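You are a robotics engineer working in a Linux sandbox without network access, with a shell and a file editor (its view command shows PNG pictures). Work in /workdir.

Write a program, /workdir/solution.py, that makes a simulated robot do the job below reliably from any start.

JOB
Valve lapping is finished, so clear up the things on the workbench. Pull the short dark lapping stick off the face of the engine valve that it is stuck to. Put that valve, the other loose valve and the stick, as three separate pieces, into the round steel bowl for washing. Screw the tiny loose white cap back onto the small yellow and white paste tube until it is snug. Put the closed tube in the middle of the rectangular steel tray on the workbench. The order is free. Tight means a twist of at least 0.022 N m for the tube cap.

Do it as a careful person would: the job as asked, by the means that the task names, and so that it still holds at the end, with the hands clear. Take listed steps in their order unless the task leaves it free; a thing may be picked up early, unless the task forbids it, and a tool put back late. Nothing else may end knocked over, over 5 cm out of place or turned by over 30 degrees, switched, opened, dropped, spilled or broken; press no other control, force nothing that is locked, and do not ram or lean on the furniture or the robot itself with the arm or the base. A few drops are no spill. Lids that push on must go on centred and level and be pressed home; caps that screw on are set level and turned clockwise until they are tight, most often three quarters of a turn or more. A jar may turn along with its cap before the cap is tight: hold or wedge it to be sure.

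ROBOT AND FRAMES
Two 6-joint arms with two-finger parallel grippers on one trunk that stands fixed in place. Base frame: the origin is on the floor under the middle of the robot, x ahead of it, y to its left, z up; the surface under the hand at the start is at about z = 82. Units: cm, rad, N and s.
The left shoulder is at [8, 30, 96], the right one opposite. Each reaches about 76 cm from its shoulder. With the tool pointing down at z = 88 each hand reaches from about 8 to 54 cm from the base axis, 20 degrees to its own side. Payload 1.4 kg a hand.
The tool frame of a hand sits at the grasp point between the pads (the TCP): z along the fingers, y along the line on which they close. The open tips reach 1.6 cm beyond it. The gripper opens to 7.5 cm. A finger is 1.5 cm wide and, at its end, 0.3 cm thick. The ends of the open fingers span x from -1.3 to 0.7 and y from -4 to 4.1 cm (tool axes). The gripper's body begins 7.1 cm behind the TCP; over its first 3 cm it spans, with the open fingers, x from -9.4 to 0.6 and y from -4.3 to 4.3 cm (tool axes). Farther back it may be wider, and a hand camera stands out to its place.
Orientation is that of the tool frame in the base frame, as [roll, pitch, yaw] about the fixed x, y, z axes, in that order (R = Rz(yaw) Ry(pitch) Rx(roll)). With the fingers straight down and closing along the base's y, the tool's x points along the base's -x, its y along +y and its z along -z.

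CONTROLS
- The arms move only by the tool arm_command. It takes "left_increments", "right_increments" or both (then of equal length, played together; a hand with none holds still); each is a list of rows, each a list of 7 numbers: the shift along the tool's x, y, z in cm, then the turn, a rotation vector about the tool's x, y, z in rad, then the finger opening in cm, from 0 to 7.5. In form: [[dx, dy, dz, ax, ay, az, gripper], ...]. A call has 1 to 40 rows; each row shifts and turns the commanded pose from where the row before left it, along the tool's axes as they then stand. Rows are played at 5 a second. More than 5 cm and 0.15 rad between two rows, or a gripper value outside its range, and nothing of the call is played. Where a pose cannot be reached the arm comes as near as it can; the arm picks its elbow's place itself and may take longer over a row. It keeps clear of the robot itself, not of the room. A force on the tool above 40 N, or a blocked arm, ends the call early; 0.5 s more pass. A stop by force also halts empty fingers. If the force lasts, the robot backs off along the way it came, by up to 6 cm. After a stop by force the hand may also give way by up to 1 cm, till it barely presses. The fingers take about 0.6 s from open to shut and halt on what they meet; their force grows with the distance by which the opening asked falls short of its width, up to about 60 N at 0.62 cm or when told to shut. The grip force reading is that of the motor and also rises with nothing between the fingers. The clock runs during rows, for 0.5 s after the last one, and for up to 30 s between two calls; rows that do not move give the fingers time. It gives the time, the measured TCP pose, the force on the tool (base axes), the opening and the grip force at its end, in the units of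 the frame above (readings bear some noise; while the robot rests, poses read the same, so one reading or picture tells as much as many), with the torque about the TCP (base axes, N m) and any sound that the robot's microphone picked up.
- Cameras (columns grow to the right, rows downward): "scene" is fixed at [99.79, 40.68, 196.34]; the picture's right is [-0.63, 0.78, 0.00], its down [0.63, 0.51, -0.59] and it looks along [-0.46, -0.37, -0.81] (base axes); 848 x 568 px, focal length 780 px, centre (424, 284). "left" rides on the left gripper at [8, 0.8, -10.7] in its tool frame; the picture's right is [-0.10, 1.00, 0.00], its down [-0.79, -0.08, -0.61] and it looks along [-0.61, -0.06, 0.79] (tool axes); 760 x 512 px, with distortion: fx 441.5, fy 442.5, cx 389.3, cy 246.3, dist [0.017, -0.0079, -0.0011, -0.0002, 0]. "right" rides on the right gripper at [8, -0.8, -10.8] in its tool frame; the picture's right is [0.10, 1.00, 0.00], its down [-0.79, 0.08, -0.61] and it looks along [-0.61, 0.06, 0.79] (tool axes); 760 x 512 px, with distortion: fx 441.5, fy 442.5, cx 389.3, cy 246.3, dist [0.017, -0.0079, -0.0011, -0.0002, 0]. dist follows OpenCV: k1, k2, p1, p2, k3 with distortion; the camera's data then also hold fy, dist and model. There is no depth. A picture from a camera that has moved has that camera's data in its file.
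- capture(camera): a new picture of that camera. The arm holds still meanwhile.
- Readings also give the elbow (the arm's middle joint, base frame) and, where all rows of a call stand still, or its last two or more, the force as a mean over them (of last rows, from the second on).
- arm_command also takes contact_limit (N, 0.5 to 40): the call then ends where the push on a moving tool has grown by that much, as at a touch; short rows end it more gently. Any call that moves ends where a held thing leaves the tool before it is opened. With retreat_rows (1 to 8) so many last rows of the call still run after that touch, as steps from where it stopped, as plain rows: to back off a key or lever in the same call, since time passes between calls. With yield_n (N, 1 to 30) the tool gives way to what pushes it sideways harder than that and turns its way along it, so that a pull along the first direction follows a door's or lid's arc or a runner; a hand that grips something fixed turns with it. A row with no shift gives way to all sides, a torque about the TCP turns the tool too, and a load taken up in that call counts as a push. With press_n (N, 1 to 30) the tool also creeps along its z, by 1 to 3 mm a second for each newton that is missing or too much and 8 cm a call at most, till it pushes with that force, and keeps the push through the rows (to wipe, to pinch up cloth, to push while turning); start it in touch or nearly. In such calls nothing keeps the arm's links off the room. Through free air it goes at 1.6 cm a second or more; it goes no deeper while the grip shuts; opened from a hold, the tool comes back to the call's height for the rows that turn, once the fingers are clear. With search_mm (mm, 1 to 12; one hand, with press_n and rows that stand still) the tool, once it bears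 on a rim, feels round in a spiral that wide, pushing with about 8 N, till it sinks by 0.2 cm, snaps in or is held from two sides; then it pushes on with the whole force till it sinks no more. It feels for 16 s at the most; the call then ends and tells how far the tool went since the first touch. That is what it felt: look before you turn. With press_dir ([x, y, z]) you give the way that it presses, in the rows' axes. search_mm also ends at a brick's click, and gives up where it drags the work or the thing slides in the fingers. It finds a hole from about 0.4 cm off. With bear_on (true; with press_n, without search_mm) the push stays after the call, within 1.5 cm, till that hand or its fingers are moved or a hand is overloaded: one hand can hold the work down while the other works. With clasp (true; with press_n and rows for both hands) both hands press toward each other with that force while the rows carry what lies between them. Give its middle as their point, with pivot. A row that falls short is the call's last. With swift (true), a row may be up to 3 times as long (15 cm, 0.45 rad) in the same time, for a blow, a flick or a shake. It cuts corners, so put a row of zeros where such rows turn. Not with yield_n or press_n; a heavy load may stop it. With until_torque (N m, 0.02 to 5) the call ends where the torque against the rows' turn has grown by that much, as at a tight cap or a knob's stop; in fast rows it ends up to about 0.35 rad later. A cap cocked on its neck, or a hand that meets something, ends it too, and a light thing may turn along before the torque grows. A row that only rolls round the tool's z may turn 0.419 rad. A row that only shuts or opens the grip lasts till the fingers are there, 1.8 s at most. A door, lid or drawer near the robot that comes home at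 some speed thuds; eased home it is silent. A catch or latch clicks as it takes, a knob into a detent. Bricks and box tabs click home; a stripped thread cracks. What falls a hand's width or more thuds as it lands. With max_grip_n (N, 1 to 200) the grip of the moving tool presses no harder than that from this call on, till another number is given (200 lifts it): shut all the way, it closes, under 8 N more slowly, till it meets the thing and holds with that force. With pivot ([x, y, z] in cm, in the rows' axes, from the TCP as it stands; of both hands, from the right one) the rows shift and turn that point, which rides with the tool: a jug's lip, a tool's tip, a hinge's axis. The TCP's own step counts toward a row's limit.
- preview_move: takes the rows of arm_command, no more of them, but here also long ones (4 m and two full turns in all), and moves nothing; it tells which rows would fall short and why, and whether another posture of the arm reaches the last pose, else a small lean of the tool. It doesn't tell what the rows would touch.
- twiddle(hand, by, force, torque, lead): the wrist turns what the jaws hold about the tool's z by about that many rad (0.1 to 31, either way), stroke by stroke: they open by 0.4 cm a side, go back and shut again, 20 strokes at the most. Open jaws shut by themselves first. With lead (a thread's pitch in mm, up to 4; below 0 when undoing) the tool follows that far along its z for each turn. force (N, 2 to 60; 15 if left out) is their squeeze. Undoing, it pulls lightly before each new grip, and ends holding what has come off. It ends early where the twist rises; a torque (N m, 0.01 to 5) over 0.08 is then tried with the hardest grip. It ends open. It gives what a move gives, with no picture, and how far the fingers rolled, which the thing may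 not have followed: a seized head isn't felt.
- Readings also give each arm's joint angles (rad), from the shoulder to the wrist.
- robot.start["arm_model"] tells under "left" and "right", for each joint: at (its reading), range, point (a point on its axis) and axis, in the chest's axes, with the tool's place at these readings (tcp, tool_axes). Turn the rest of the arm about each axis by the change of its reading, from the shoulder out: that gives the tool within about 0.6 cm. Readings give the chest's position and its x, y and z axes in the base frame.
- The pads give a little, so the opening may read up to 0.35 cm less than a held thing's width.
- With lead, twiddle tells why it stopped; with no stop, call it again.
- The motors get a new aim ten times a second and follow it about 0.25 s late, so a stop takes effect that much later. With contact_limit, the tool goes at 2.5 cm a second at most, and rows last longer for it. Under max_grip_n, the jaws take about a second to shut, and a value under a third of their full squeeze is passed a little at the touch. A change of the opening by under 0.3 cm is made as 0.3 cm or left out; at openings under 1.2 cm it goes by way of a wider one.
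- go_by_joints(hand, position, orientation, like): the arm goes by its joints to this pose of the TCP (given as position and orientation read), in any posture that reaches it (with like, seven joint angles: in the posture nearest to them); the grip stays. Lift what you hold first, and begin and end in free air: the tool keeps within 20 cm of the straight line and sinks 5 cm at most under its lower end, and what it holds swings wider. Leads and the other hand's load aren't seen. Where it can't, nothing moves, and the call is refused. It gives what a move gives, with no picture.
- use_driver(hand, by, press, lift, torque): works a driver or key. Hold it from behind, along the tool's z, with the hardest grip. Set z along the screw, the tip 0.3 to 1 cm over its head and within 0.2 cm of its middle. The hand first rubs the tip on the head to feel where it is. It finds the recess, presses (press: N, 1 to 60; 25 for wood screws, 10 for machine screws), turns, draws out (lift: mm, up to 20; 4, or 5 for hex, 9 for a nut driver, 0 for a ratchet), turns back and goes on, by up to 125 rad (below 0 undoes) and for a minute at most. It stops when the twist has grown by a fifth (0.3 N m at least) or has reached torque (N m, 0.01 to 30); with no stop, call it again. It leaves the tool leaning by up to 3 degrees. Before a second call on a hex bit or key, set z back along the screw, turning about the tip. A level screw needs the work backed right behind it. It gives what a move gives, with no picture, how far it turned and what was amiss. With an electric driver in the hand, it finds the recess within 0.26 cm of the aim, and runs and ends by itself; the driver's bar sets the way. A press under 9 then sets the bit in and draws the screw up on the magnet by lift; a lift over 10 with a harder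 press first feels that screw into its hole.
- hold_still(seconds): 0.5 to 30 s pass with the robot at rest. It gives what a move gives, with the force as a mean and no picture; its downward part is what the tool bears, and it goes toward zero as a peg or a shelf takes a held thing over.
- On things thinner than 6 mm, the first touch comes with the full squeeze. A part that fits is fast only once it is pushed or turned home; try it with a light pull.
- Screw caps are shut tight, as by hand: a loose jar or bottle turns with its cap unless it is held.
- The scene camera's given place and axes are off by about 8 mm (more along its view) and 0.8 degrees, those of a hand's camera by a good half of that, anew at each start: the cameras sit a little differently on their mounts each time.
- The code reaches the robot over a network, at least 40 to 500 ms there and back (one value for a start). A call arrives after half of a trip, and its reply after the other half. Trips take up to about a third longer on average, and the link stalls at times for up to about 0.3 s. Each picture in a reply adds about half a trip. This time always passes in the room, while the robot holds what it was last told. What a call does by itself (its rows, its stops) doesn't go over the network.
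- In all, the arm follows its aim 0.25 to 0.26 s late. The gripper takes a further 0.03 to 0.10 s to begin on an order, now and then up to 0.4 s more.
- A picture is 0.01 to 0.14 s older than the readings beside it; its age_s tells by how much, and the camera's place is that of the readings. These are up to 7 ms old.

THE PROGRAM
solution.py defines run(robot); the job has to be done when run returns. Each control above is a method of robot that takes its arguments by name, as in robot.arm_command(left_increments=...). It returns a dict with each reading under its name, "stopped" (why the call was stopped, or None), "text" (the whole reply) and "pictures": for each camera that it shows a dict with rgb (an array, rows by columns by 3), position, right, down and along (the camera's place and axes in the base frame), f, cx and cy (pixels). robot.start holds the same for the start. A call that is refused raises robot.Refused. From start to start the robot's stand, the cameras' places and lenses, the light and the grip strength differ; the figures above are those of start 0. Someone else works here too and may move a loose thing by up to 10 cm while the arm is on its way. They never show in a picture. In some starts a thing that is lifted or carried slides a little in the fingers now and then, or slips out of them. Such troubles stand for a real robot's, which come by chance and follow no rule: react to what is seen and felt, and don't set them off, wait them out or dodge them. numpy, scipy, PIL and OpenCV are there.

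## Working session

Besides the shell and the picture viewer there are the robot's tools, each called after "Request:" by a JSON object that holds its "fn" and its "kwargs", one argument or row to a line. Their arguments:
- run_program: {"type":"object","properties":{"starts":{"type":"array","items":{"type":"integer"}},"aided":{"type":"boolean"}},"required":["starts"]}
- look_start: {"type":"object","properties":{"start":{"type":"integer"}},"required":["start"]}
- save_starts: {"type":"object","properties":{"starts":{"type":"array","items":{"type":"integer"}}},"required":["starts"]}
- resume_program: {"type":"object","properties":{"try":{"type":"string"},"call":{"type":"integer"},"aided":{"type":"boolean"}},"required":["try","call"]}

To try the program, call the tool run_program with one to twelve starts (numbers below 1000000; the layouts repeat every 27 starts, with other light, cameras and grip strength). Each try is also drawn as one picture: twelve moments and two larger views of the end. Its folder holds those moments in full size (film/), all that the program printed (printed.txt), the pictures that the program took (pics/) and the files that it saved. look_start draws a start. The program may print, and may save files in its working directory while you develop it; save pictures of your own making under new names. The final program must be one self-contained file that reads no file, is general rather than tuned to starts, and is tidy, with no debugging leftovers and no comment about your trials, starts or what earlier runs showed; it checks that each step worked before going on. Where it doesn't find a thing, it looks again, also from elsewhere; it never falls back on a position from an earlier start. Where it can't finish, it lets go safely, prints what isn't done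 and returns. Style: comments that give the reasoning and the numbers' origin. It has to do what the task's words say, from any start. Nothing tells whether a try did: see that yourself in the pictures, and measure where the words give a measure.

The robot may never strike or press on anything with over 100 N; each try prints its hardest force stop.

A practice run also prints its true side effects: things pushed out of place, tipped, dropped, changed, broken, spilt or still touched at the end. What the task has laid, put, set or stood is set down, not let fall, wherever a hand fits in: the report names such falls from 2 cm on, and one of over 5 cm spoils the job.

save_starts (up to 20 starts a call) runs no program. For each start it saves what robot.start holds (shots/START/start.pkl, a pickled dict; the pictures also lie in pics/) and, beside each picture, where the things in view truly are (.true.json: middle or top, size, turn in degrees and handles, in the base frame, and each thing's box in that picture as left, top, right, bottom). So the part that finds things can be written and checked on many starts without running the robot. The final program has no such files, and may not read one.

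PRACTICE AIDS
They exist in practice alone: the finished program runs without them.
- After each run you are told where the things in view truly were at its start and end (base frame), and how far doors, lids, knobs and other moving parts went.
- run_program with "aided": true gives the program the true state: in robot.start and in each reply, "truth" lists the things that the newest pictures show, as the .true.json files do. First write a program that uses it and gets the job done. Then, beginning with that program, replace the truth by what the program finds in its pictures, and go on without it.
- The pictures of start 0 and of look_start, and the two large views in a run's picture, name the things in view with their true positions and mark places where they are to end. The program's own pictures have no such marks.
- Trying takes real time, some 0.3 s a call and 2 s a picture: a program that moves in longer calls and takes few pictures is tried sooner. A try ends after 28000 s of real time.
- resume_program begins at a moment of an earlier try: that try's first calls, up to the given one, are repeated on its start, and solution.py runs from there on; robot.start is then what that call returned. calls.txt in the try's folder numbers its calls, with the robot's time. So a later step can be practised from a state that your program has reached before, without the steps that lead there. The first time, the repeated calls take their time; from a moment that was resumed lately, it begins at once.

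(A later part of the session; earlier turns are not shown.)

View /workdir/dev/o.png

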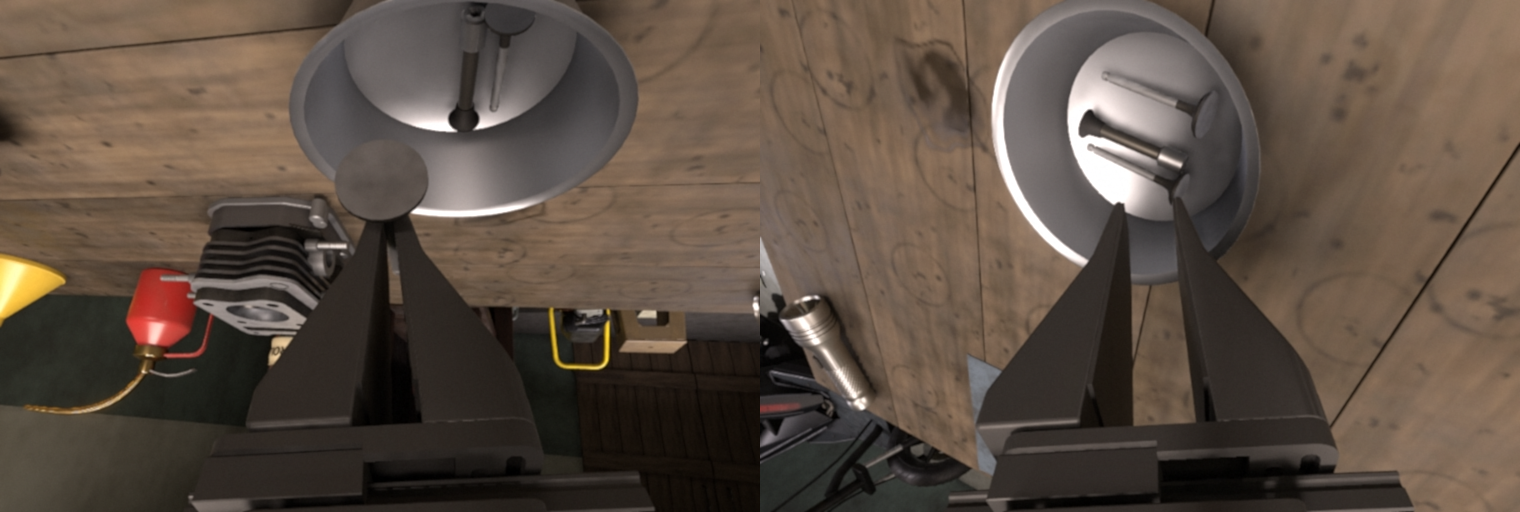

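```bash
cd /workdir && cat src/b_things.py
```

```text
from a_core import *  # BUILD: drop


# ---------------------------------------------------------------- the things

# How a part stands out from the wood beside it: the fall in (warmth, light, green) from
# outside to inside that counts as a full match. Each is about half the usual fall.
GREY, DARK, WHITE, YELLOW = np.array([[6.0, 0, 0], [4.0, 1.8, 0], [3.5, -0.8, 0], [0, 0, -2.5]])


def loop(count):
    """Angles round a circle, each paired with one a little further on."""
    return (np.arange(count)[:, None] + [0, 0.1]) * 2 * np.pi / count


class Rod:
    """A thing made of oval sections along its x axis.

    sections: rows of (x, half width), or of (x, half width, half height, height of the middle)
    rings: the x at which an edge runs round it
    paint: rows of (from x, to x, how it stands out); the first serves to anchor the search
    rest: (height of its origin, rise of its axis in rad) as it lies on a level top"""

    headings = np.radians(np.arange(0, 360, 4))

    def __init__(self, name, sections, rings, paint, rest):
        self.name, self.rings = name, rings
        self.sections = np.array([s if len(s) == 4 else (*s, s[1], 0) for s in sections], float)
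        self.ends = self.sections[[0, -1], 0]
        self.rest = pose([0, 0, rest[0]], rot([0, -rest[1], 0]))
        counts = [int((b - a) / 0.7) + 2 for a, b, _ in paint]
        x = np.concatenate([np.linspace(a, b, n) for (a, b, _), n in zip(paint, counts)])
        self.looks = np.repeat([look for _, _, look in paint], counts, axis=0)
        self.weights = np.repeat(np.power(counts, -0.5), counts)
        wide, _, z = self.section(x)
        widest = self.section(x + [[-0.4], [0], [0.4]])[0].max(axis=0)  # a slanted view shifts the parts
        self.inside, self.outside = (
            np.stack(np.broadcast_arrays(x[:, None], y, z[:, None]), axis=-1)
            for y in (np.outer(wide, [-0.6, 0, 0.6]), np.outer(1.2 * widest + 0.3, [-1, 1])))
        if paint[0][2] is GREY:  # a steel end must also stop where it should
            tip = np.argmax(np.abs(x[:counts[0]]))
            self.outside[tip, 0] = [x[tip] + np.sign(x[tip]) * 0.9, 0, z[tip]]
        self.anchor = np.array([np.mean(paint[0][:2]), 0, 0])
        self.middle = np.array([self.ends.mean(), 0, self.section(self.ends.mean())[2]])
        self.hull = np.vstack([self.ring(x, 12)[:, 0] for x in self.sections[:, 0]])

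    def section(self, x):
        return [np.interp(x, self.sections[:, 0], column) for column in self.sections.T[1:]]

    def ring(self, x, count):
        wide, high, z = self.section(x)
        angle = loop(count)
        return np.stack([x + 0 * angle, wide * np.cos(angle), z + high * np.sin(angle)], axis=-1)

    def outline(self, eye):
        """Point pairs on the edges that an eye at this place would see if nothing hid them."""
        x = np.arange(self.ends[0] + 0.1, self.ends[1] - 0.05, 0.16)[:, None] + [0, 0.02]
        wide, high, z = self.section(x)
        ey, ez = -(eye[2] - z), eye[1]  # across the line of sight
        size = np.hypot(wide * ey, high * ez) + 1e-9
        sides = [np.stack([x, k * wide ** 2 * ey / size, z + k * high ** 2 * ez / size], axis=-1) for k in (1, -1)]
        return np.vstack(sides + [self.ring(x, int(8 + 32 * self.section(x)[0])) for x in self.rings])

    def beyond_rim(self, points):
        """About how far points are from the thing as seen from above, when it lies."""
        x = points[..., 0]
        return np.maximum(np.abs(points[..., 1]) - self.section(x)[0], np.maximum(self.ends[0] - x, x - self.ends[1]))

    def gap(self, points):
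        """About how far points are from the thing; below zero inside."""
        x, y, z = np.moveaxis(points, -1, 0)
        wide, high, middle = self.section(x)
        radial = np.hypot(y, z - middle) * (1 - 1 / (np.hypot(y / wide, (z - middle) / high) + 1e-9))
        return np.maximum(np.where(np.hypot(y, z - middle) < 0.01, -high, radial),
                          np.maximum(self.ends[0] - x, x - self.ends[1]))


class Cap(Rod):
    """The cap is sought as a white spot, however it lies. Its axis runs from its mouth to its top."""

    headings = np.zeros(1)

    def __init__(self):
        super().__init__("cap", [(0, 0.72), (0.835, 0.71)], [0, 0.835], [(0, 0.835, WHITE)], (0, np.pi / 2))
        spokes = self.ring(0, 12)[:, 0].reshape(2, 6, 3).swapaxes(0, 1) / 0.72
        self.inside, self.outside = 0.35 * spokes + [0.5, 0, 0], 1.3 * spokes + [0.4, 0, 0]
        self.looks, self.weights = np.tile(WHITE, (6, 1)), np.ones(6)

    def beyond_rim(self, points):
        return np.linalg.norm(points - [0.4, 0, 0], axis=-1) - 0.75


class Vessel:
    """An open steel vessel whose rim is a rectangle with round corners; its origin is on the bench."""

    rest, anchor, middle = np.eye(4), np.zeros(3), np.zeros(3)
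    floor = 0.5  # its height over the bench, the same in both vessels

    def __init__(self, name, half_size, corner, height, lip, wall):
        self.name, self.corner, self.height, self.lip, self.wall = name, corner, height, lip, wall
        self.straight = np.array(half_size) - corner
        self.headings = np.radians(np.arange(0, 180, 5)) if self.straight.any() else np.zeros(1)
        self.inside, self.outside = (self.rim(out, 32)[:, :1] for out in (-0.5, 0.7))
        self.looks, self.weights = np.tile(GREY, (32, 1)), np.ones(32)

    def beyond_rim(self, points):
        over = np.abs(points[..., :2]) - self.straight
        return np.linalg.norm(np.maximum(over, 0), axis=-1) + np.minimum(over.max(axis=-1), 0) - self.corner

    def rim(self, out, count):
        spokes = np.stack([np.cos(loop(count)), np.sin(loop(count)), 0 * loop(count)], axis=-1)
        points = 8 * spokes
        for _ in range(12):
            points += spokes * (out - self.beyond_rim(points))[..., None]
        return points + self.height * UP

    def outline(self, eye):
        return np.r_[self.rim(0, 70), self.rim(-self.lip, 70) - 0.1 * UP]

    def gap(self, points):
        """About how far points are from the wall, which leans in by `wall` from the lip to the floor."""
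        out, below = self.beyond_rim(points), self.height - points[..., 2]
        inward = -out - self.lip - 0.2 - self.wall * np.clip(below / self.height, 0, 1)
        return np.maximum(np.maximum(out, inward), -below)


def valve_sections(head):
    return [(0, head), (0.14, head), (0.34, 0.76 * head), (0.7, 0.4), (1.1, 0.27), (1.5, 0.24), (6.8, 0.24)]


# Sizes in cm, measured in calibrated hand pictures. Valves and stick have their origin on
# the valve's face, the tube at the tip of its nozzle, the cap in its mouth.
VALVE_PAINT = [(2.1, 6.5, GREY), (0.1, 0.5, DARK)]
STICK_SECTIONS = [(-6.68, 0.58), (-5.15, 0.58), (-5.1, 0.4), (-1.35, 0.4), (-1.3, 0.46), (-0.5, 0.66), (-0.01, 0.95)]
STICK_PAINT = [(-6.3, -5.4, GREY), (-4.6, -0.4, DARK)]
TUBE_BODY = [(-6.22, 1.99, 0.03, -0.71), (-5.2, 1.83, 0.22, -0.58), (-3.2, 1.5, 0.55, -0.31),
             (-2.0, 1.28, 0.8, -0.13), (-1.1, 1.07, 0.98, 0), (-0.923, 0.952), (-0.55, 0.36)]
TUBE_PAINT = [(-4.9, -3.5, YELLOW), (-6.0, -5.7, WHITE), (-2.8, -1.4, WHITE)]

LOOSE_VALVE = Rod("loose valve", valve_sections(1.05), [0, 1.8, 6.8], VALVE_PAINT, (1.05, -0.12))
FREED_VALVE = Rod("freed valve", valve_sections(1.24), [0, 1.8, 6.8], VALVE_PAINT, (1.21, -0.145))
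STICK = Rod("stick", STICK_SECTIONS, [-6.68, -5.15, -0.01], STICK_PAINT, (0.9, 0.05))
PAIR = Rod("stick with its valve", STICK_SECTIONS + valve_sections(1.24), [-6.68, -5.15, 0, 1.8, 6.8],
           VALVE_PAINT + STICK_PAINT, (1.22, 0.096))
TUBE = Rod("tube", TUBE_BODY + [(-0.51, 0.326), (0, 0.326)], [-6.22, -5.2, -0.923, 0], TUBE_PAINT, (1.04, 0.05))
CAP = Cap()
BOWL = Vessel("bowl", (7.3, 7.3), 7.3, height=5.85, lip=0.6, wall=1.2)
TRAY = Vessel("tray", (10.0, 6.8), 2.8, height=3.95, lip=0.85, wall=1.2)


# ---------------------------------------------------------------- finding things

WORK_AREA = (26.5, 76), (-44, 44)  # the part of the bench top that the hands reach, and a rim's width more
SHOULDER, SPAN = np.array([8, 30]), 60  # a hand takes nothing that lies farther from its shoulder


def lying(shape, x, y, heading):
    """The pose of a thing at rest on the bench, with its anchor over (x, y)."""
    T = pose(R=rot(heading * UP)) @ shape.rest
    return pose([x, y, BENCH] - apply(T, shape.anchor) * [1, 1, 0]) @ T


def heading_of(T):
    return np.arctan2(T[1, 0], T[0, 0])


def middle_of(shape, T):
    return apply(T, shape.middle)


def place_of(shape, T):
    return np.r_[apply(T, shape.anchor)[:2], heading_of(T) * (len(shape.headings) > 1)]


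def at_rest(shape, T):
    """The pose that a thing comes to on the bench when it is let go at T."""
    if shape is not CAP:
        return lying(shape, *place_of(shape, T))
    if abs(T[2, 0]) > 0.5:  # it is so squat that it falls onto a face from 60 degrees
        height, turn = 0.42, [0, -np.sign(T[2, 0]) * np.pi / 2, 0]
    else:
        height, turn = 0.72, heading_of(T) * UP
    return pose([*middle_of(CAP, T)[:2], BENCH + height], rot(turn)) @ pose(-CAP.middle)


def likeness(shape, places, views):
    """For rows of (x, y, heading): how much it looks as if the thing lay there, up to 1.

    A part that no view shows counts as a miss, with half its weight."""
    count = shape.inside.shape[1]
    local = apply(lying(shape, 0, 0, 0), np.concatenate([shape.inside, shape.outside], axis=1))
    x, y, heading = places.T[:, :, None, None]
    flat = (local[..., 0] + 1j * local[..., 1]) * np.exp(1j * heading) + x + 1j * y
    points = np.stack(np.broadcast_arrays(flat.real, flat.imag, local[..., 2]), axis=-1)
    middles = points[:, :, 0].mean(axis=1)
    total, seen = np.zeros((2, len(places), len(local)))
    for view in views:
        near = view.within(view.project(middles), -120)
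        values = sample(view.layers, view.project(points[near]))
        level = np.einsum("pmkc,mc->pmk", values[..., :3], shape.looks)
        inside = (level[..., :count].mean(axis=-1) + level[..., :count].min(axis=-1)) / 2
        weight = (values[..., 3].min(axis=-1) > 0.99) * view.sharpness(points[near, :, 0])
        total[near] += weight * np.tanh(1.3 * np.maximum(level[..., count:].min(axis=-1) - inside, -0.5))
        seen[near] += weight
    return total / (seen + 1e-9) @ shape.weights / (np.where(seen > 0, 1, 0.5) @ shape.weights)


def spots(shape, views, others):
    """Places on the bench that are greyer (or yellower) than the wood, where the anchor may be."""
    grid = bench_grid(*WORK_AREA, 0.15, apply(lying(shape, 0, 0, 0), shape.inside[0, 0])[2])
    total, seen = np.zeros((2, *grid.shape[:2]), np.float32)
    for view in views:
        values = sample(view.layers, view.project(grid))
        weight = (values[..., 3] > 0.99) * view.sharpness(grid)
        if weight.any():
            fall = np.percentile(values[weight > 0][:, :3], 60, axis=0) - values[..., :3]
            total += weight * np.clip(fall @ shape.looks[0], 0, 1.5)
            seen += weight
    level = blur(total / (seen + 1e-9), 1)
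    if isinstance(shape, Vessel):
        return grid[::7, ::7][blur(level, 20)[::7, ::7] > 0.5][:, :2]
    level -= cv2.morphologyEx(level, cv2.MORPH_OPEN, np.ones((27, 27)))  # nothing over 4 cm wide
    level[np.linalg.norm(np.abs(grid[..., :2]) - SHOULDER, axis=-1) > SPAN] = 0
    for other, T in others.items():
        level[other.beyond_rim(apply(inv(T), grid)) < 0.6] = 0
    peaks = (level > 0.3) & (level >= cv2.dilate(level, np.ones((5, 5))) - 0.03)
    ranked = grid[peaks][np.argsort(-level[peaks]), :2]
    _, first = np.unique(np.round(ranked / 0.6), axis=0, return_index=True)
    return ranked[np.sort(first)[:400]]


def search(shape, views, others, guess=None):
    """The likeliest resting pose of a thing in the views, and how well it fits, up to 1."""
    found = spots(shape, views, others)
    places = np.dstack(np.broadcast_arrays(found[:, :1], found[:, 1:], shape.headings))
    best = []
    for start in range(0, len(places), 30):
        part = places[start:start + 30]
        scores = likeness(shape, part.reshape(-1, 3), views).reshape(len(part), -1)
        best += zip(scores.max(axis=1), part[np.arange(len(part)), scores.argmax(axis=1)])
    found = [(None, 0.0)] if guess is None else [confirm(shape, guess, views)]
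    if not best:
        return found[0]
    places = np.array([place for _, place in sorted(best, key=lambda item: -item[0])[:20]])
    ahead, aside, turn = np.array(list(itertools.product((0, -1, 1, -3, 3), (0, -1, 1), (0, -1, 1)))).T
    for size in (0.5, 0.4, 0.3, 0.2, 0.1):
        shift = size * (ahead + 1j * aside) * np.exp(1j * places[:, 2:])
        swivel = 0.12 * size * turn * (len(shape.headings) > 1)
        tries = places[:, None] + np.dstack(np.broadcast_arrays(shift.real, shift.imag, swivel))
        scores = likeness(shape, tries.reshape(-1, 3), views).reshape(len(places), -1)
        places = tries[np.arange(len(places)), scores.argmax(axis=1)]
    ranked = places[np.argsort(-scores.max(axis=1))]
    while len(ranked) and len(found) < 4:
        found.append(confirm(shape, lying(shape, *ranked[0]), views))
        ranked = ranked[np.linalg.norm((ranked - ranked[0]) * [1, 1, 2], axis=1) > 0.8]
    return max(found, key=lambda item: item[1])


def confirm(shape, T, views):
    """A resting pose near T made exact, and how well colours and edges bear it out, up to 1."""
    def worth(view):
        points = apply(T, shape.inside[:, 0])
        return (sample(view.layers, view.project(points))[:, 3] * view.sharpness(points)).mean()

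    views = sorted(views, key=worth, reverse=True)[:3]
    if shape is CAP and views:
        T = cap_attitude(middle_of(CAP, T), views[0])
    T, on_edges = fit_lying(shape, T, views)
    return T, (likeness(shape, place_of(shape, T)[None], views)[0] + on_edges) / 2


def cap_attitude(spot, view):
    """The pose of the cap near a spot; a fall may have left it on its side or mouth up."""
    edges, shifts = blur(view.edges, 1.2), bench_grid((-0.45, 0.46), (-0.45, 0.46), 0.075, 0).reshape(-1, 3)
    turns = [[0, -np.pi / 2, 0]] + [heading * UP for heading in np.radians(np.arange(0, 180, 12))]
    poses = [at_rest(CAP, pose(spot, rot(turn)) @ pose(-CAP.middle)) for turn in turns]
    T, _ = max((best_shift(CAP, T, shifts, view, edges, 1) for T in poses), key=lambda item: item[1])
    # Of the face that shows, a mouth's rim is lighter than its inside by 0.3 to 0.6, a top's by 0.05 at most.
    flip = pose(2 * CAP.middle, rot(np.pi * UP))
    if apply(inv(T), view.camera[:3, 3])[0] > 0:
        T = T @ flip
    rim, inside = (sample(view.layers, view.project(apply(T, share * CAP.ring(0, 24)[:, 0])))[:, 1]
                   for share in (0.86, 0.5))
    return at_rest(CAP, T if np.median(rim - inside) > 0.16 else T @ flip)


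def in_fingers(points, opening):
    """Which points (tool frame) lie inside a finger or the gripper's body."""
    x, y, z = np.moveaxis(points, -1, 0)
    y = np.abs(y) - opening / 2
    thickness = np.interp(z, [-4.5, -1, 1.6], [2.3, 0.9, 0.4])
    finger = (z < 1.7) & (x > -0.75 - 0.85 * (1.6 - z)) & (y > -0.1) & (y < thickness)
    return (x < 0.72) & (z > -10) & (finger | ((z < -6) & (x > -9.4) & (y + opening / 2 < 5)))


def visible(points, view, things, hands):
    """Which points no thing and no hand (pose, opening) hides from a view."""
    eye = view.camera[:3, 3]
    way = points[:, None] + unit(eye - points)[:, None] * np.r_[0.05:1:0.05, 1:9:0.12][:, None]
    hidden = np.zeros(way.shape[:2], bool)
    for shape, T in things:
        hidden |= shape.gap(apply(inv(T), way)) < -0.025
    for tool, opening in hands:
        hidden |= in_fingers(apply(inv(tool), way), opening)
    uv = view.project(points)
    return ~hidden.any(axis=1) & view.within(uv)


def edge_score(view, edges, outlines):
    """How well each of many outlines follows clean edges; print, with edges all ways, counts nothing."""
    uv = view.project(outlines)
    length = np.linalg.norm(uv[..., 1, :] - uv[..., 0, :], axis=-1).mean(axis=0)
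    uv, n = with_normals(uv)
    across, along = edge_strength(edges, uv, n), edge_strength(edges, uv, n[..., ::-1] * [-1, 1])
    return (across - along) / (across + along + 0.02) * view.within(uv) @ length / length.sum()


def scout(pairs, frame, spread, view, edges):
    """The pixels at which an outline fits best, sought widely so that no neighbouring edge
    misleads the exact fit: random poses, drawn ever nearer to the best ones so far."""
    local, chance, best = apply(inv(frame), pairs), np.random.default_rng(0), np.zeros((1, 6))

    def moved(x):
        return apply(frame, local + x[:, None, None, :3] + np.cross(x[:, None, None, 3:], local))

    for scale, softness in ((1.3, 2.5), (0.5, 2), (0.25, 1.5), (0.12, 1)):
        x = best[chance.integers(len(best), size=2000)] + scale * spread * chance.normal(size=(2000, 6))
        soft = blur(edges, softness)
        score = in_parts(lambda x: edge_score(view, soft, moved(x)), x, 200) - 0.005 * ((x / spread) ** 2).sum(axis=1)
        best = x[np.argsort(-score)[:40]]
    return view.project(moved(best[:1])[0, :, 0])


def fit_outlines(things, freedoms, views, holders=None):
    """Move things (shape, pose) onto the edges in the views.

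    A freedom is (frame, spread): how far a thing may be shifted along and turned about that
    frame's axes. For held things, `holders` tells which view's hand each belongs to.
    Returns the poses, the share of each outline that lies on edges, and how far the last
    view's hand is from where the calibration has it, if the first one's is right."""
    held, count = holders is not None, len(things)
    play = 0.3 if held else 0.12  # the calibration is less exact far from the survey's postures
    spread = np.concatenate([s for _, s in freedoms] + [[play] * 3] * (len(views) - 1))

    def shifts(x):
        return np.r_[0, 0, 0, x[6 * count:]].reshape(-1, 3)

    def poses(x):
        return [pose(shifts(x)[holders[i] if held else 0]) @ F @ step(x[6 * i:6 * i + 6]) @ inv(F) @ T
                for i, ((_, T), (F, _)) in enumerate(zip(things, freedoms))]

    def outline(x):
        moved = poses(x)
        return [views[k].project(apply(moved[i], pairs) - shifts(x)[k]) for k, i, pairs in parts]

    def visible_parts(x):
        for k, view in enumerate(views):
            seen = [(shape, pose(-shifts(x)[k]) @ T) for (shape, _), T in zip(things, poses(x))]
            hands = [(pose(shift - shifts(x)[k]) @ v.tool, v.opening) for v, shift in zip(views, shifts(x)) if held]
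            for i, (shape, T) in enumerate(seen):
                pairs = shape.outline(apply(inv(T), view.camera[:3, 3]))
                points = apply(T, pairs[:, 0])
                keep = visible(points, view, seen, hands)
                if not held:
                    keep &= sample(view.layers, view.project(points))[:, 3] > 0.99
                if keep.sum() > 4:
                    yield k, i, pairs[keep]

    x, marks = np.zeros(len(spread)), []
    edges = [view.edges if held else view.edges * view.layers[..., 3:] for view in views]
    parts = list(visible_parts(x))
    for k, i, pairs in parts:
        frame, own = freedoms[i]
        wide = np.hypot(own, np.repeat([play * (k != (holders[i] if held else 0)), 0], 3))
        marks.append(scout(apply(things[i][1], pairs), frame, wide, views[k], edges[k]))
    x = least_squares(lambda x: np.concatenate([(uv[:, 0] - mark).ravel() / 5 for uv, mark in zip(outline(x), marks)]
                                               + [x / spread]), x, x_scale=spread).x
    for reaches in ((4, 3), (3, 2)):  # what is hidden changes as the things move
        parts = list(visible_parts(x))
        if not parts:
            return poses(x), np.zeros(count), np.zeros(3)
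        x, fits = snap_outline(outline, [edges[k] for k, _, _ in parts], x, spread, reaches)
    fits = [np.concatenate([fit for fit, part in zip(fits, parts) if part[1] == i] + [[]]) for i in range(count)]
    return poses(x), np.array([fit.sum() / max(len(fit), 15) for fit in fits]), shifts(x)[-1]


def fit_lying(shape, T, views):
    """Move a thing on the bench onto the edges in the views. Returns its pose and the share of
    its outline that fits. Only a vessel is large enough to show an error in the camera's height."""
    height = 0.25 if isinstance(shape, Vessel) else 0.03
    freedom = pose(T[:3, 3]), np.array([0.5, 0.5, height, 0.003, 0.003, 0.15])
    (T,), (fit,), _ = fit_outlines([(shape, T)], [freedom], views)
    return at_rest(shape, T), fit


def best_shift(shape, T, shifts, view, edges, stride):
    """The pose T, shifted to where the thing's outline follows the edges best, and its score there."""
    eye = apply(inv(T), view.camera[:3, 3])
    pairs = shape.outline(eye)[::stride]
    pairs = apply(T, pairs[shape.gap(pairs[:, 0] + 0.1 * unit(eye)) > -0.03])
    scores = edge_score(view, edges, pairs + shifts[:, None, None])
    return pose(shifts[scores.argmax()]) @ T, scores.max()


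def look_into(vessel, at, view):
    """Wipe all edges from a view but those inside a vessel that are not the vessel's own."""
    def pixels(out, down):
        return [view.project(apply(at, vessel.rim(out, 60)[:, 0] - down * UP)).round().astype(np.int32)]

    inside = cv2.fillPoly(np.zeros(view.size[::-1], np.uint8), pixels(-vessel.lip - 0.35, 0), 1)
    cv2.polylines(inside, pixels(-0.45 - vessel.wall, vessel.height - vessel.floor), True, 0, 9)
    view.edges *= (inside * view.layers[..., 3])[..., None]


def on_floor(shape, vessel, at, view):
    """The likeliest pose of a thing in a vessel, and how well its outline follows edges there.

    Steel does not stand out from steel by its colour, so only edges count. Those of the
    thing are then wiped from the view, so that it is not found twice."""
    grid = bench_grid((-7, 7), (-7, 7), 0.17, 0).reshape(-1, 3)
    shifts = grid[vessel.beyond_rim(grid) < -3.4] @ at[:3, :3].T  # half a piece's length from the rim
    edges, centred = blur(view.edges, 1.5), pose(-shape.middle * [1, 0, 0]) @ shape.rest
    floor = at[:3, 3] + vessel.floor * UP
    poses = [pose(floor, rot(heading * UP)) @ centred for heading in shape.headings]
    if shape in (LOOSE_VALVE, FREED_VALVE):  # one that was let go hanging stands on its head
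        poses.append(pose(floor, rot([0, -np.pi / 2, 0])))
    T, score = max((best_shift(shape, T, shifts, view, edges, 3) for T in poses), key=lambda item: item[1])
    for a, b in zip(shape.sections[:, 0], shape.sections[1:, 0]):
        corners = view.project(apply(T, np.r_[shape.ring(a, 12), shape.ring(b, 12)][:, 0]))
        corners = cv2.convexHull(corners.round().astype(np.int32))
        cv2.polylines(cv2.fillPoly(view.edges, [corners], 0), [corners], True, 0, 7)
    return T, score
```

```bash
cd /workdir && cat src/c_motion.py; cat dev/exp.py; cat dev/ed.py
```

```text
from b_things import *  # BUILD: drop


# ---------------------------------------------------------------- moving the arms

class Setback(Exception):
    """A step went wrong in a way that another try may mend."""


class Blocked(Setback):
    """A hand has not got to a pose that was thought to be in free air."""


class Link:
    """The robot and its latest readings."""

    def __init__(self, robot):
        self.robot, self.reply = robot, robot.start
        self.sounds = ""  # all that the microphone has picked up

    def command(self, **arguments):
        try:
            self.reply = self.robot.arm_command(**arguments)
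        except self.robot.Refused as refusal:
            raise Setback(f"a move was refused ({refusal})") from refusal
        self.sounds += str(self.reply.get("heard", ""))
        return self.reply


def downward(yaw, tilt=0.0, lean=0.0):
    """The fingers pointing down; at yaw 0 they close along y and a tilt points them ahead."""
    return rot(yaw * UP) @ rot([0, -tilt, 0]) @ rot([lean, 0, 0]) @ np.diag([-1.0, 1.0, -1.0])


def raised(T, height):
    return pose(height * UP) @ T


def distance(A, B):
    """How far two tool poses are apart; a turn counts by what it does 8 cm from the pads."""
    return np.hypot(np.linalg.norm((A - B)[:3, 3]), 8 * np.linalg.norm(turn_of(A @ inv(B))))


def way_to(A, B, pace, turn_pace):
    """Poses in even steps from just after A up to B."""
    turn = turn_of(B @ inv(A))
    count = int(max(distance(A, B) / pace, np.linalg.norm(turn) / turn_pace)) + 1
    return [pose(A[:3, 3] + share * (B - A)[:3, 3], rot(share * turn) @ A[:3, :3])
            for share in np.linspace(0, 1, count + 1)[1:]]


def hand_hull(opening):
    """Points on the outside of a hand: fingers as measured, body as given, camera as a ball."""
    z = np.linspace(1.6, -6.2, 9)
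    front = np.c_[0.65 + 0 * z, np.interp(z, [-4.5, -1.3, 1.6], [2.2, 0.85, 0.32]), z]
    back = np.c_[-0.7 - 0.83 * (1.6 - z), 0.32 + 0 * z, z]
    finger = np.r_[front, back, (front + back) / 2, front * [1, 0, 1]]
    body = list(itertools.product(np.linspace(-9.4, 0.7, 8), np.linspace(-4.4, 4.4, 7), [-7.0]))
    rail = list(itertools.product(np.linspace(-9.4, 0.7, 8), (-5.5, 5.5), [-10.0]))
    ball = [9, 0, -12] + 3.2 * unit(np.array([p for p in itertools.product((-1, 0, 1), repeat=3) if any(p)]))
    return np.r_[on_finger(finger, opening, 1), on_finger(finger, opening, -1), body, rail, ball]


def room(points, things):
    """The least distance from a cloud of points (last axis but one) to any of the things."""
    gaps = [shape.gap(apply(inv(T), points)).min(axis=-1) for shape, T in things.items()]
    return np.min(gaps + [np.full(points.shape[:-2], 99.0)], axis=0)


class Arm(Kinematics):
    """One arm, moved by where its fingers truly are."""

    PARKED = np.array([0, 0, 1.8, 1.25, 1.57, 0])
    # A nearly straight arm falls short of its readings: by 0.8 cm with the elbow at 0.6 rad,
    # by 0.15 cm at 0.9. So plans prefer the latter, and keep well away from the elbow's stop.
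    BENT = 0.9
    # Distances kept from the joints' stops, in plans and at the least.
    MARGIN, LEAST_MARGIN = np.array([[0.1, 0.1, 0.65, 0.06, 0.25, 0.08], [0, 0, 0.62, 0.03, 0.15, 0]])
    SLACK = np.array([3.5, 12, 7, 7, 7, 4.5]) * 1e-3  # by how much friction makes each joint trail, measured

    def __init__(self, link, side):
        super().__init__(link.robot.start, side)
        self.link, self.opening = link, 7.5
        self.commanded = read_tool(link.reply, side)  # rows are steps from this pose, so it is kept count of
        self.sag = np.array([0, -4e-3, 0, 0, 0, 0])  # what the joints lack whichever way they move
        self.lead = np.zeros(6)  # by how much they were last commanded ahead of their friction
        self.offset = np.zeros(3)  # what the other hand's camera has shown of this one's place
        # What it holds, that thing's pose in the tool frame, and the width read when it was taken.
        self.load, self.grip, self.load_width = None, None, 0.0

    @property
    def q(self):
        """The joint angles, made finer by the pose reading."""
        q = np.array(self.link.reply[self.side + "_joint angles"])[JOINTS]
        exact = self.inverse(read_tool(self.link.reply, self.side), q, -0.15)
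        return q if exact is None else exact

    @property
    def tool(self):
        return self.true_tool(self.q, read_tool(self.link.reply, self.side))

    @property
    def width(self):
        return self.link.reply[self.side + "_width"]

    def holds(self):
        return self.load is not None and self.width > 0.5 * self.load_width

    def check_hold(self):
        if not self.holds():
            raise Setback(f"the {self.load.name} has slipped out of the {self.side} hand")

    def shift_calibration(self, shift):
        self.offset = self.offset + shift
        self.errors = self.errors + np.r_[np.zeros(6), shift, np.zeros(9)]

    def hull(self, opening=None):
        """Points on the outside of the hand and its load, in the tool frame."""
        points = hand_hull(self.width if opening is None else opening)
        return points if self.load is None else np.r_[points, apply(self.grip, self.load.hull)]

    def reach(self, goal, near=None, margin=MARGIN):
        """The joint readings for a tool pose, if it is reached with a margin."""
        if near is None:
            way = goal[:3, 3] - self.points[0]
            near = np.array([-self.mirror * np.arctan2(way[1], way[0]), 0.6, 1.5, 1.1, 1.57, 0])
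        q = self.true_inverse(goal, np.clip(near, self.low + margin, self.high - margin), -0.15)
        return q if q is not None and (np.minimum(q - self.low, self.high - q) > margin).all() else None

    def tipped(self, tool, tilt):
        """The tool turned outward about the TCP, which bends the elbow and eases the wrist."""
        across = unit(np.cross(tool[:3, 3] - self.points[0], UP))
        return pose(tool[:3, 3], rot(tilt * across) @ tool[:3, :3])

    def posture(self, goal, near=None):
        """The joint readings for a tool pose, tipped as little as the joints allow."""
        for tilt in np.arange(0, 0.6, 0.015):
            q = self.reach(self.tipped(goal, tilt), near, self.LEAST_MARGIN)
            if q is not None:
                return q
        raise Setback(f"a pose is out of the {self.side} arm's reach")

    def before(self, grasp):
        """A pose 6 cm short of a grasp, with the fingers pointing at it and the elbow well bent, or None."""
        hovers = [self.tipped(grasp, tilt) @ pose([0, 0, -6]) for tilt in (0, 0.12, 0.25, 0.4)]
        bends = [0 if q is None else min(q[ELBOW], self.BENT) for q in map(self.reach, hovers)]
        return hovers[np.argmax(bends)] if any(bends) else None

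    def over(self, tool, height):
        """A pose to hover at, drawn in so that it stretches the arm no more than the pose below it."""
        inward = unit((self.points[0] - tool[:3, 3]) * [1, 1, 0])
        return pose(height * (UP + 0.3 * inward)) @ tool

    def view(self):
        picture = self.link.robot.capture(camera=self.side)["pictures"][self.side]
        return View(picture, self, self.q, self.width)

    def send(self, aims, **options):
        """Command a list of poses as they would be read, in rows under 5 cm and 0.15 rad."""
        aims = [T for A, B in zip([self.commanded] + aims, aims) for T in way_to(A, B, 4.8, 0.145)]
        for start in range(0, len(aims), 40):
            part = aims[start:start + 40]
            steps = [inv(A) @ B for A, B in zip([self.commanded] + part, part)]
            rows = [[*map(float, T[:3, 3]), *map(float, turn_of(T)), self.opening] for T in steps]
            reply = self.link.command(**{self.side + "_increments": rows}, **options)
            short = any(key.startswith(self.side + " hand out of reach") for key in reply)
            self.commanded = read_tool(reply, self.side) if reply["stopped"] or short else part[-1]
            if reply["stopped"]:
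                raise Setback(f"the {self.side} arm stopped ({reply['stopped']})")

    def play(self, path):
        """Go through a list of joint readings, commanding each joint ahead of its friction.

        A nearly straight arm swings centimetres past its readings when the elbow moves fast.
        It keeps to them if each row changes the elbow by a fifth of what it has over 0.5 rad."""
        last, aims, self.lead = self.q, [], np.zeros(6)
        for end in path:
            bends = np.maximum([last[ELBOW], end[ELBOW]], 0.6) - 0.5
            for q in np.linspace(last, end, int(5 * np.ptp(np.log(bends))) + 2)[1:]:
                self.lead = np.clip(self.lead + 2 * (q - last), -self.SLACK, self.SLACK)
                aims.append(self.forward(q + self.lead + self.sag))
                last = q
        self.send(aims)

    def follow(self, poses):
        """Go through a list of true tool poses. Returns the joint readings meant for the last."""
        path = [self.q]
        for goal in poses:
            path.append(self.posture(goal, path[-1]))
        self.play(path[1:])
        return path[-1]

    def line(self, goal, pace=1.5):
        return self.follow(way_to(self.tool, goal, pace, 0.09))

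    def settle(self, goal, tolerance):
        """Go straight to a pose in free air, to within one tolerance or one for each of the tool's axes.

        Each move ends about a millimetre off by chance, so it is repeated, and only a share
        of each miss is put down to sag. A miss that stays large means that the air is not free."""
        sag = self.sag
        for limit in np.linspace(1.5, 0.6, 8):
            lack = self.line(goal) - self.q
            miss = (inv(goal) @ self.tool)[:3, 3]
            if np.linalg.norm(miss) > limit:
                self.sag = sag
                raise Blocked(f"something is in the {self.side} hand's way")
            self.sag = np.clip(self.sag + 0.25 * lack, -0.03, 0.03)
            if np.linalg.norm(miss / tolerance) < 1:
                break

    def back_off(self, length):
        self.line(self.tool @ pose([0, 0, -length]), 1.0)

    def swing(self, q, things):
        """Go by the joints, with the shoulder raised on the way as far as the things call for.

        A load that swivels in the fingers hangs up to 6 cm below the TCP; even then it must clear the rims."""
        start, hull = self.q, self.hull()
        rims = {shape: T for shape, T in things.items() if isinstance(shape, Vessel) and self.load is not None}
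        shares = np.linspace(0, 1, 41)[:, None]
        for hump in np.arange(0, 0.45, 0.05):
            path = start + (q - start) * shares
            path[:, 1] -= hump * np.minimum(1, 5 * np.minimum(shares, 1 - shares))[:, 0]
            tools = np.array([self.true_tool(p) for p in path])
            points = np.array([apply(tool, hull) for tool in tools])
            hanging = room(tools[:, None, :3, 3] - 4.7 * UP, rims)  # a point that stands for a ball round it
            free = np.min([room(points, things), points[..., 2].min(axis=1) - BENCH, hanging], axis=0)
            ramps = np.minimum(free[0] + 8 * shares, free[-1] + 8 * (1 - shares))[:, 0]  # the ends may be close
            if (free > np.minimum(2.5, ramps) - 0.3).all():
                break
        reads = [self.forward(p) for p in path]
        effort = np.cumsum([0] + [max(np.linalg.norm((A - B)[:3, 3]) / 3, np.linalg.norm(turn_of(A @ inv(B))) / 0.1)
                                  for A, B in zip(reads, reads[1:])]) + 1e-9 * np.arange(41)
        even = np.linspace(0, 1, int(1.3 * effort[-1]) + 3)
        eased = (even - 0.1 * np.sin(2 * np.pi * even) / 1.1) * effort[-1]
        self.play(np.array([np.interp(eased, effort, joint) for joint in path.T]).T[1:])
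        # After a hard touch the robot's command may differ from the one kept count of.
        # Here in free air the readings tell it, to about 0.5 cm.
        felt = self.forward(self.q + self.lead + self.sag)
        if distance(felt, self.commanded) > 0.9:
            self.commanded = felt
            self.play([q])

    def travel(self, goal, things):
        """Go to a far tool pose, over the things."""
        self.shift_calibration(-self.offset)  # that held only near the present posture
        self.swing(self.posture(goal), things)

    def fingers(self, opening, **options):
        """Open or shut; the second row that stands still gives the fingers time."""
        self.opening = float(opening)
        self.send([self.commanded] * 2, **options)

    def let_go(self, opening):
        self.fingers(opening)
        self.load = None
import sys,pickle,traceback; sys.path.insert(0,'/workdir/dev')
import prog,trace_run; from prog import *
SHAPES={s.name:s for s in vars(prog).values() if isinstance(s,(Rod,Vessel))}
def restore(job,run,n):
    st=pickle.load(open(f'/workdir/runs/{run}/states.pkl','rb'))[n]; job.known={SHAPES[k]:T for k,T in st['known'].items()}
    if 'flags' in st: job.apart,job.capped,job.link.sounds,sw,un=st['flags']; job.stowed={SHAPES[k]:[SHAPES[x] for x in v] for k,v in sw.items()}; job.unchecked={SHAPES[x] for x in un}
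    for a,d in zip(job.arms,st['arms']): vars(a).update(d); a.load=SHAPES.get(d['load'])
def offline(run,n,live=None):
    "a Job in the state before call n+1 of a run; its robot replays the record, or is live"
    rec=trace_run.Rec(live,f'/workdir/runs/{run}',n if live else 10**6); rec.calls=list(rec.old[:n]); rec.hook=lambda *a:None
    job=Job(rec); rec.job=job; restore(job,run,n); job.link.reply=[r for c,k,r in rec.calls if c!='capture'][-1]
    return job,rec
def resume(run,n,f):
    def go(robot):
        job,rec=offline(run,n,robot); out=open('log.txt','w'); trace_run.instrument(vars(prog),rec,out)
        try: f(job)
        except Exception: print(traceback.format_exc().splitlines()[-1]); print(traceback.format_exc(),file=out)
        finally: pickle.dump((rec.start,rec.calls),open('rec.pkl','wb')); rec.keep(); pickle.dump(rec.states,open('states.pkl','wb')); out.close()
    return go
A,B,C,D=['/workdir/src/%s.py'%n for n in('a_core','b_things','c_motion','d_job')]
def sub(path,a,b):
    s=open(path).read(); assert s.count(a)==1,(path,a,s.count(a)); open(path,'w').write(s.replace(a,b))
def span(path,a,b,new):
    "replace from marker a up to (not including) marker b; b=None: to the end"
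    s=open(path).read(); assert s.count(a)==1,(a,s.count(a)); i=s.index(a); j=len(s) if b is None else s.index(b,i+1); open(path,'w').write(s[:i]+new+s[j:])
```

```bash
cd /workdir && cat runs/043_start171/printed.txt | head -30; sed -n 45,75p runs/043_start171/log.txt | cut -c1-220; cat dev/t70.py; cat dev/t71.py; python3 dev/t70.py 043_start171 44 62 stick intake 2>&1 | head -60
```

```text
Setback: the stick with its valve is not seen clearly in the left hand.
Setback: the stick with its valve is not seen clearly in the left hand.
The job is done.
 57   178s take left stick with its valve
 57   178s present_valve 
 60   184s    settle left [36.11  0.74 87.1 ] miss [ 0.06  0.04 -0.08] [0.1 0.1 0.1] q [ 0.51  0.36  2.21 -0.17  1.02  0.84] [1]
 61   187s pull_off 
 62   189s    settle right [41.47 -2.02 88.14] miss [-0.06  0.01 -0.01] [ 0.   0.1 -0.2] q [0.36 0.65 1.65 0.49 0.78 0.52] [1]
 64   189s    measure stick with its valve in left [-2.93 -0.21  2.14] x[-0.9  -0.01  0.43] fit 0.33 e [0. 0. 0.] [2]
 65   192s    fingers right w 3.01 [1]
 66   194s   SETBACK in pull_off the stick with its valve is not seen clearly in the left hand
 66   194s recover 
 66   194s lay_on_bench left 10
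 68   201s    ! heard pop
 68   201s set_down left T[35.01 10.   84.22] x[-0.96  0.   -0.3 ] 4.50
 72   206s    settle left [35.01 10.   85.22] miss [-0.05  0.04  0.29] [ 0.  -0.1 -0.1] q [0.63 0.33 1.95 0.63 1.75 0.6 ] [4]
 74   210s    fingers left w 1.87 [1]
 76   212s separate 
 76   212s take left stick with its valve
 78   214s    search stick with its valve [41.44  9.28 -0.06] 0.59 [0]
 80   221s    settle left [33.95  9.7  86.29] miss [-0.12  0.03 -0.18] [0.2 0.1 0. ] q [0.67 0.26 2.01 0.59 1.77 0.58] [2]
 82   223s outlined stick with its valve (.)
 83   226s find stick with its valve
 83   226s look_at [37.23  9.52 83.23] 23
 85   229s    search stick with its valve [32.85 10.04  3.1 ] 0.52 [0]
 85   229s look_at [37.23  9.52 82.  ] 32
 87   235s    search stick with its valve [41.4   9.66  0.  ] 0.40 [0]
 87   235s look_at [34.  9. 82.] 32
 89   240s    search stick with its valve [34.54  9.89  3.07] 0.54 [0]
 89   240s look_at [38.76  9.61 83.23] 23
 91   247s    search stick with its valve [42.95  9.59 -0.05] 0.50 [0]
 91   247s look_at [46.  9. 82.] 32
 93   254s    search stick with its valve [34.85 10.04  3.08] 0.52 [0]
 93   254s look_at [39.06  9.79 83.23] 23
import sys,pickle,numpy as np
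st,c=pickle.load(open(f'/workdir/runs/{sys.argv[1]}/rec.pkl','rb')); a,b=map(int,sys.argv[2:4]); names=sys.argv[4].split(',')
for i in range(a-1,b):
    n,k,r=c[i]; print(i+1,n[:4],r.get('time',''),r.get('left_position',''),r.get('left_wrist_force',''),r.get('left_width',''),' | '.join('%s %s %s %s'%(t['name'][:6],t['centre'],t.get('yaw'),t.get('tilt','')) for t in r.get('truth',[]) if any(x in t['name'] for x in names)),r.get('heard',''))
import sys,glob,re,gc; sys.path.insert(0,'/workdir/dev'); from exp import *
np.set_printoptions(precision=2,suppress=True,linewidth=220)
NAME={'loose valve':'exhaust valve','freed valve':'intake valve','stick':'lapping stick','stick with its valve':'lapping stick','tube':'valve paste tube','cap':'tube cap'}
for d in sorted(sum((glob.glob(f'/workdir/runs/{p}_start*') for p in sys.argv[1:]),[])):
    run=d.split('/')[-1]; st,c=pickle.load(open(d+'/rec.pkl','rb')); S=pickle.load(open(d+'/states.pkl','rb')); arms=[Kinematics(st,s) for s in('left','right')]; last={}; out=[]
    for i,(n,k,r) in enumerate(c):
        if n!='arm_command' or not S.get(i): continue
        for a,K in enumerate(arms):
            s=S[i]['arms'][a]
            if s['load'] is None: last.pop(a,None); continue
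            t=[t for t in r.get('truth',[]) if t['name']==NAME[s['load']]]
            if not t or s['opening']>0: continue
            K.errors,K.mount=s['errors'],s['mount']; q=np.array(r[K.side+'_joint angles'])[JOINTS]
            tool=K.true_tool(q,read_tool(r,K.side))
            if a not in last or last[a][0]!=s['load']: last[a]=(s['load'],s['grip'],None)
            sh=SHAPES[s['load'].replace(' with its valve','')]; T=tool@last[a][1]
            e=np.array([t[0]['centre'][2]-middle_of(sh,T)[2],abs(t[0].get('tilt',0)-90)-np.degrees(abs(np.arcsin(T[2,0])))])
            if last[a][2] is not None and q[2]>.75:
                ch=e-last[a][2]
                if abs(ch[0])>.35 or abs(ch[1])>8: out.append('%d %s %s dz %.1f dtilt %.0f w %.2f'%(i+1,K.side[0],s['load'],*ch,r[K.side+'_width']))
            if q[2]>.75: last[a]=(s['load'],last[a][1],e)
    print(run,'; '.join(out)); del c,S; gc.collect()
44 capt     lappin [45.9, 13.2, 82.9] -90.0 95 
45 arm_ 155.4 [46.28, 12.79, 86.13] [-6.7, 2.4, -0.2] 2.57 lappin [45.9, 13.2, 82.9] -90.0 95 
46 arm_ 157.3 [46.51, 12.95, 83.72] [3.5, -1.9, 2.8] 2.57 lappin [45.9, 13.2, 82.9] -90.0 95 
47 capt     lappin [45.9, 13.2, 82.9] -90.0 95 
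48 arm_ 160.7 [46.51, 12.93, 83.72] [-1.8, 1.1, 1.6] 0.66 lappin [45.9, 13.2, 82.9] -87.0 95 
49 arm_ 162.4 [46.31, 13.01, 86.04] [-1.2, 0.9, -2.1] 0.68 lappin [45.6, 13.3, 85.1] -90.0 95 
50 arm_ 166.3 [35.87, -0.09, 86.74] [0.7, 0.8, 0.4] 0.66 lappin [35.0, -0.5, 86.1] -156.0 70 
51 arm_ 167.3 [35.93, -0.05, 86.8] [2.4, -1.6, -1.4] 0.66 lappin [34.9, -0.6, 86.1] -156.0 70 
52 arm_ 171.0 [35.91, -0.04, 86.78] [1.8, -0.8, -0.2] 0.66 lappin [34.9, -0.5, 86.1] -156.0 70 
53 arm_ 172.4 [35.91, -0.03, 86.78] [2.2, -1.5, -0.1] 0.66 lappin [34.9, -0.5, 86.1] -156.0 70 
54 capt     lappin [34.9, -0.5, 86.1] -156.0 70 
55 capt     lappin [34.9, -0.5, 86.1] -156.0 70 
56 arm_ 175.8 [35.86, -0.05, 86.77] [1.0, -0.6, -1.2] 0.66 lappin [34.9, -0.5, 86.1] -156.0 70 
57 arm_ 177.5 [35.86, -0.05, 86.77] [2.6, 0.1, -1.5] 0.66 lappin [34.9, -0.5, 86.1] -156.0 70 
58 arm_ 181.2 [35.84, -0.05, 86.76] [1.6, -0.1, -0.6] 0.66 lappin [34.9, -0.5, 86.1] -156.0 70 
59 arm_ 182.5 [35.75, -0.13, 86.77] [3.9, -1.5, -1.9] 0.66 lappin [34.8, -0.6, 86.1] -156.0 70 
60 arm_ 183.5 [35.82, -0.05, 86.76] [2.0, -1.0, -1.7] 0.66 lappin [34.8, -0.6, 86.1] -156.0 70 
61 arm_ 187.2 [35.82, -0.05, 86.76] [1.6, -1.1, -1.2] 0.66 lappin [34.8, -0.6, 86.1] -156.0 70 
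62 arm_ 188.6 [35.82, -0.04, 86.76] [1.7, -0.7, -0.5] 0.66 lappin [34.8, -0.6, 86.1] -156.0 70 
```

```bash
cd /workdir && cat runs/045_start605/printed.txt; grep -l "not seen clearly" runs/0[34]*/printed.txt; grep -h Setback runs/04[0-5]*/printed.txt | sort | uniq -c | sort -rn
```

```text
Setback: the stick with its valve is not seen clearly in the left hand.
Setback: the stick with its valve is not seen clearly in the left hand.
Setback: the left hand gets no hold of the freed valve.
Setback: the left hand gets no hold of the freed valve.
Setback: the left hand gets no hold of the freed valve.
Setback: the left hand gets no hold of the freed valve.
Setback: the left hand gets no hold of the freed valve.
Not done: the freed valve into the bowl.
runs/030_start103/printed.txt
runs/043_start171/printed.txt
runs/045_start605/printed.txt
      5 Setback: the left hand gets no hold of the freed valve.
      5 Setback: something is in the left hand's way.
      4 Setback: the stick with its valve is not seen clearly in the left hand.
      1 prog.Setback: the freed valve is not seen in the bowl
      1 Setback: the right arm stopped (stopped in row 24 (right hand): the held thing left the tool; the commanded pose is now the measured one).
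      1 Setback: the right arm stopped (stopped in row 12 (right hand): the held thing left the tool; the commanded pose is now the measured one).
      1 Setback: the left arm stopped (stopped in row 4 (left hand): the held thing left the tool; the commanded pose is now the measured one).
      1 Setback: the left arm stopped (stopped in row 10 (left hand): the held thing left the tool; the commanded pose is now the measured one).
```

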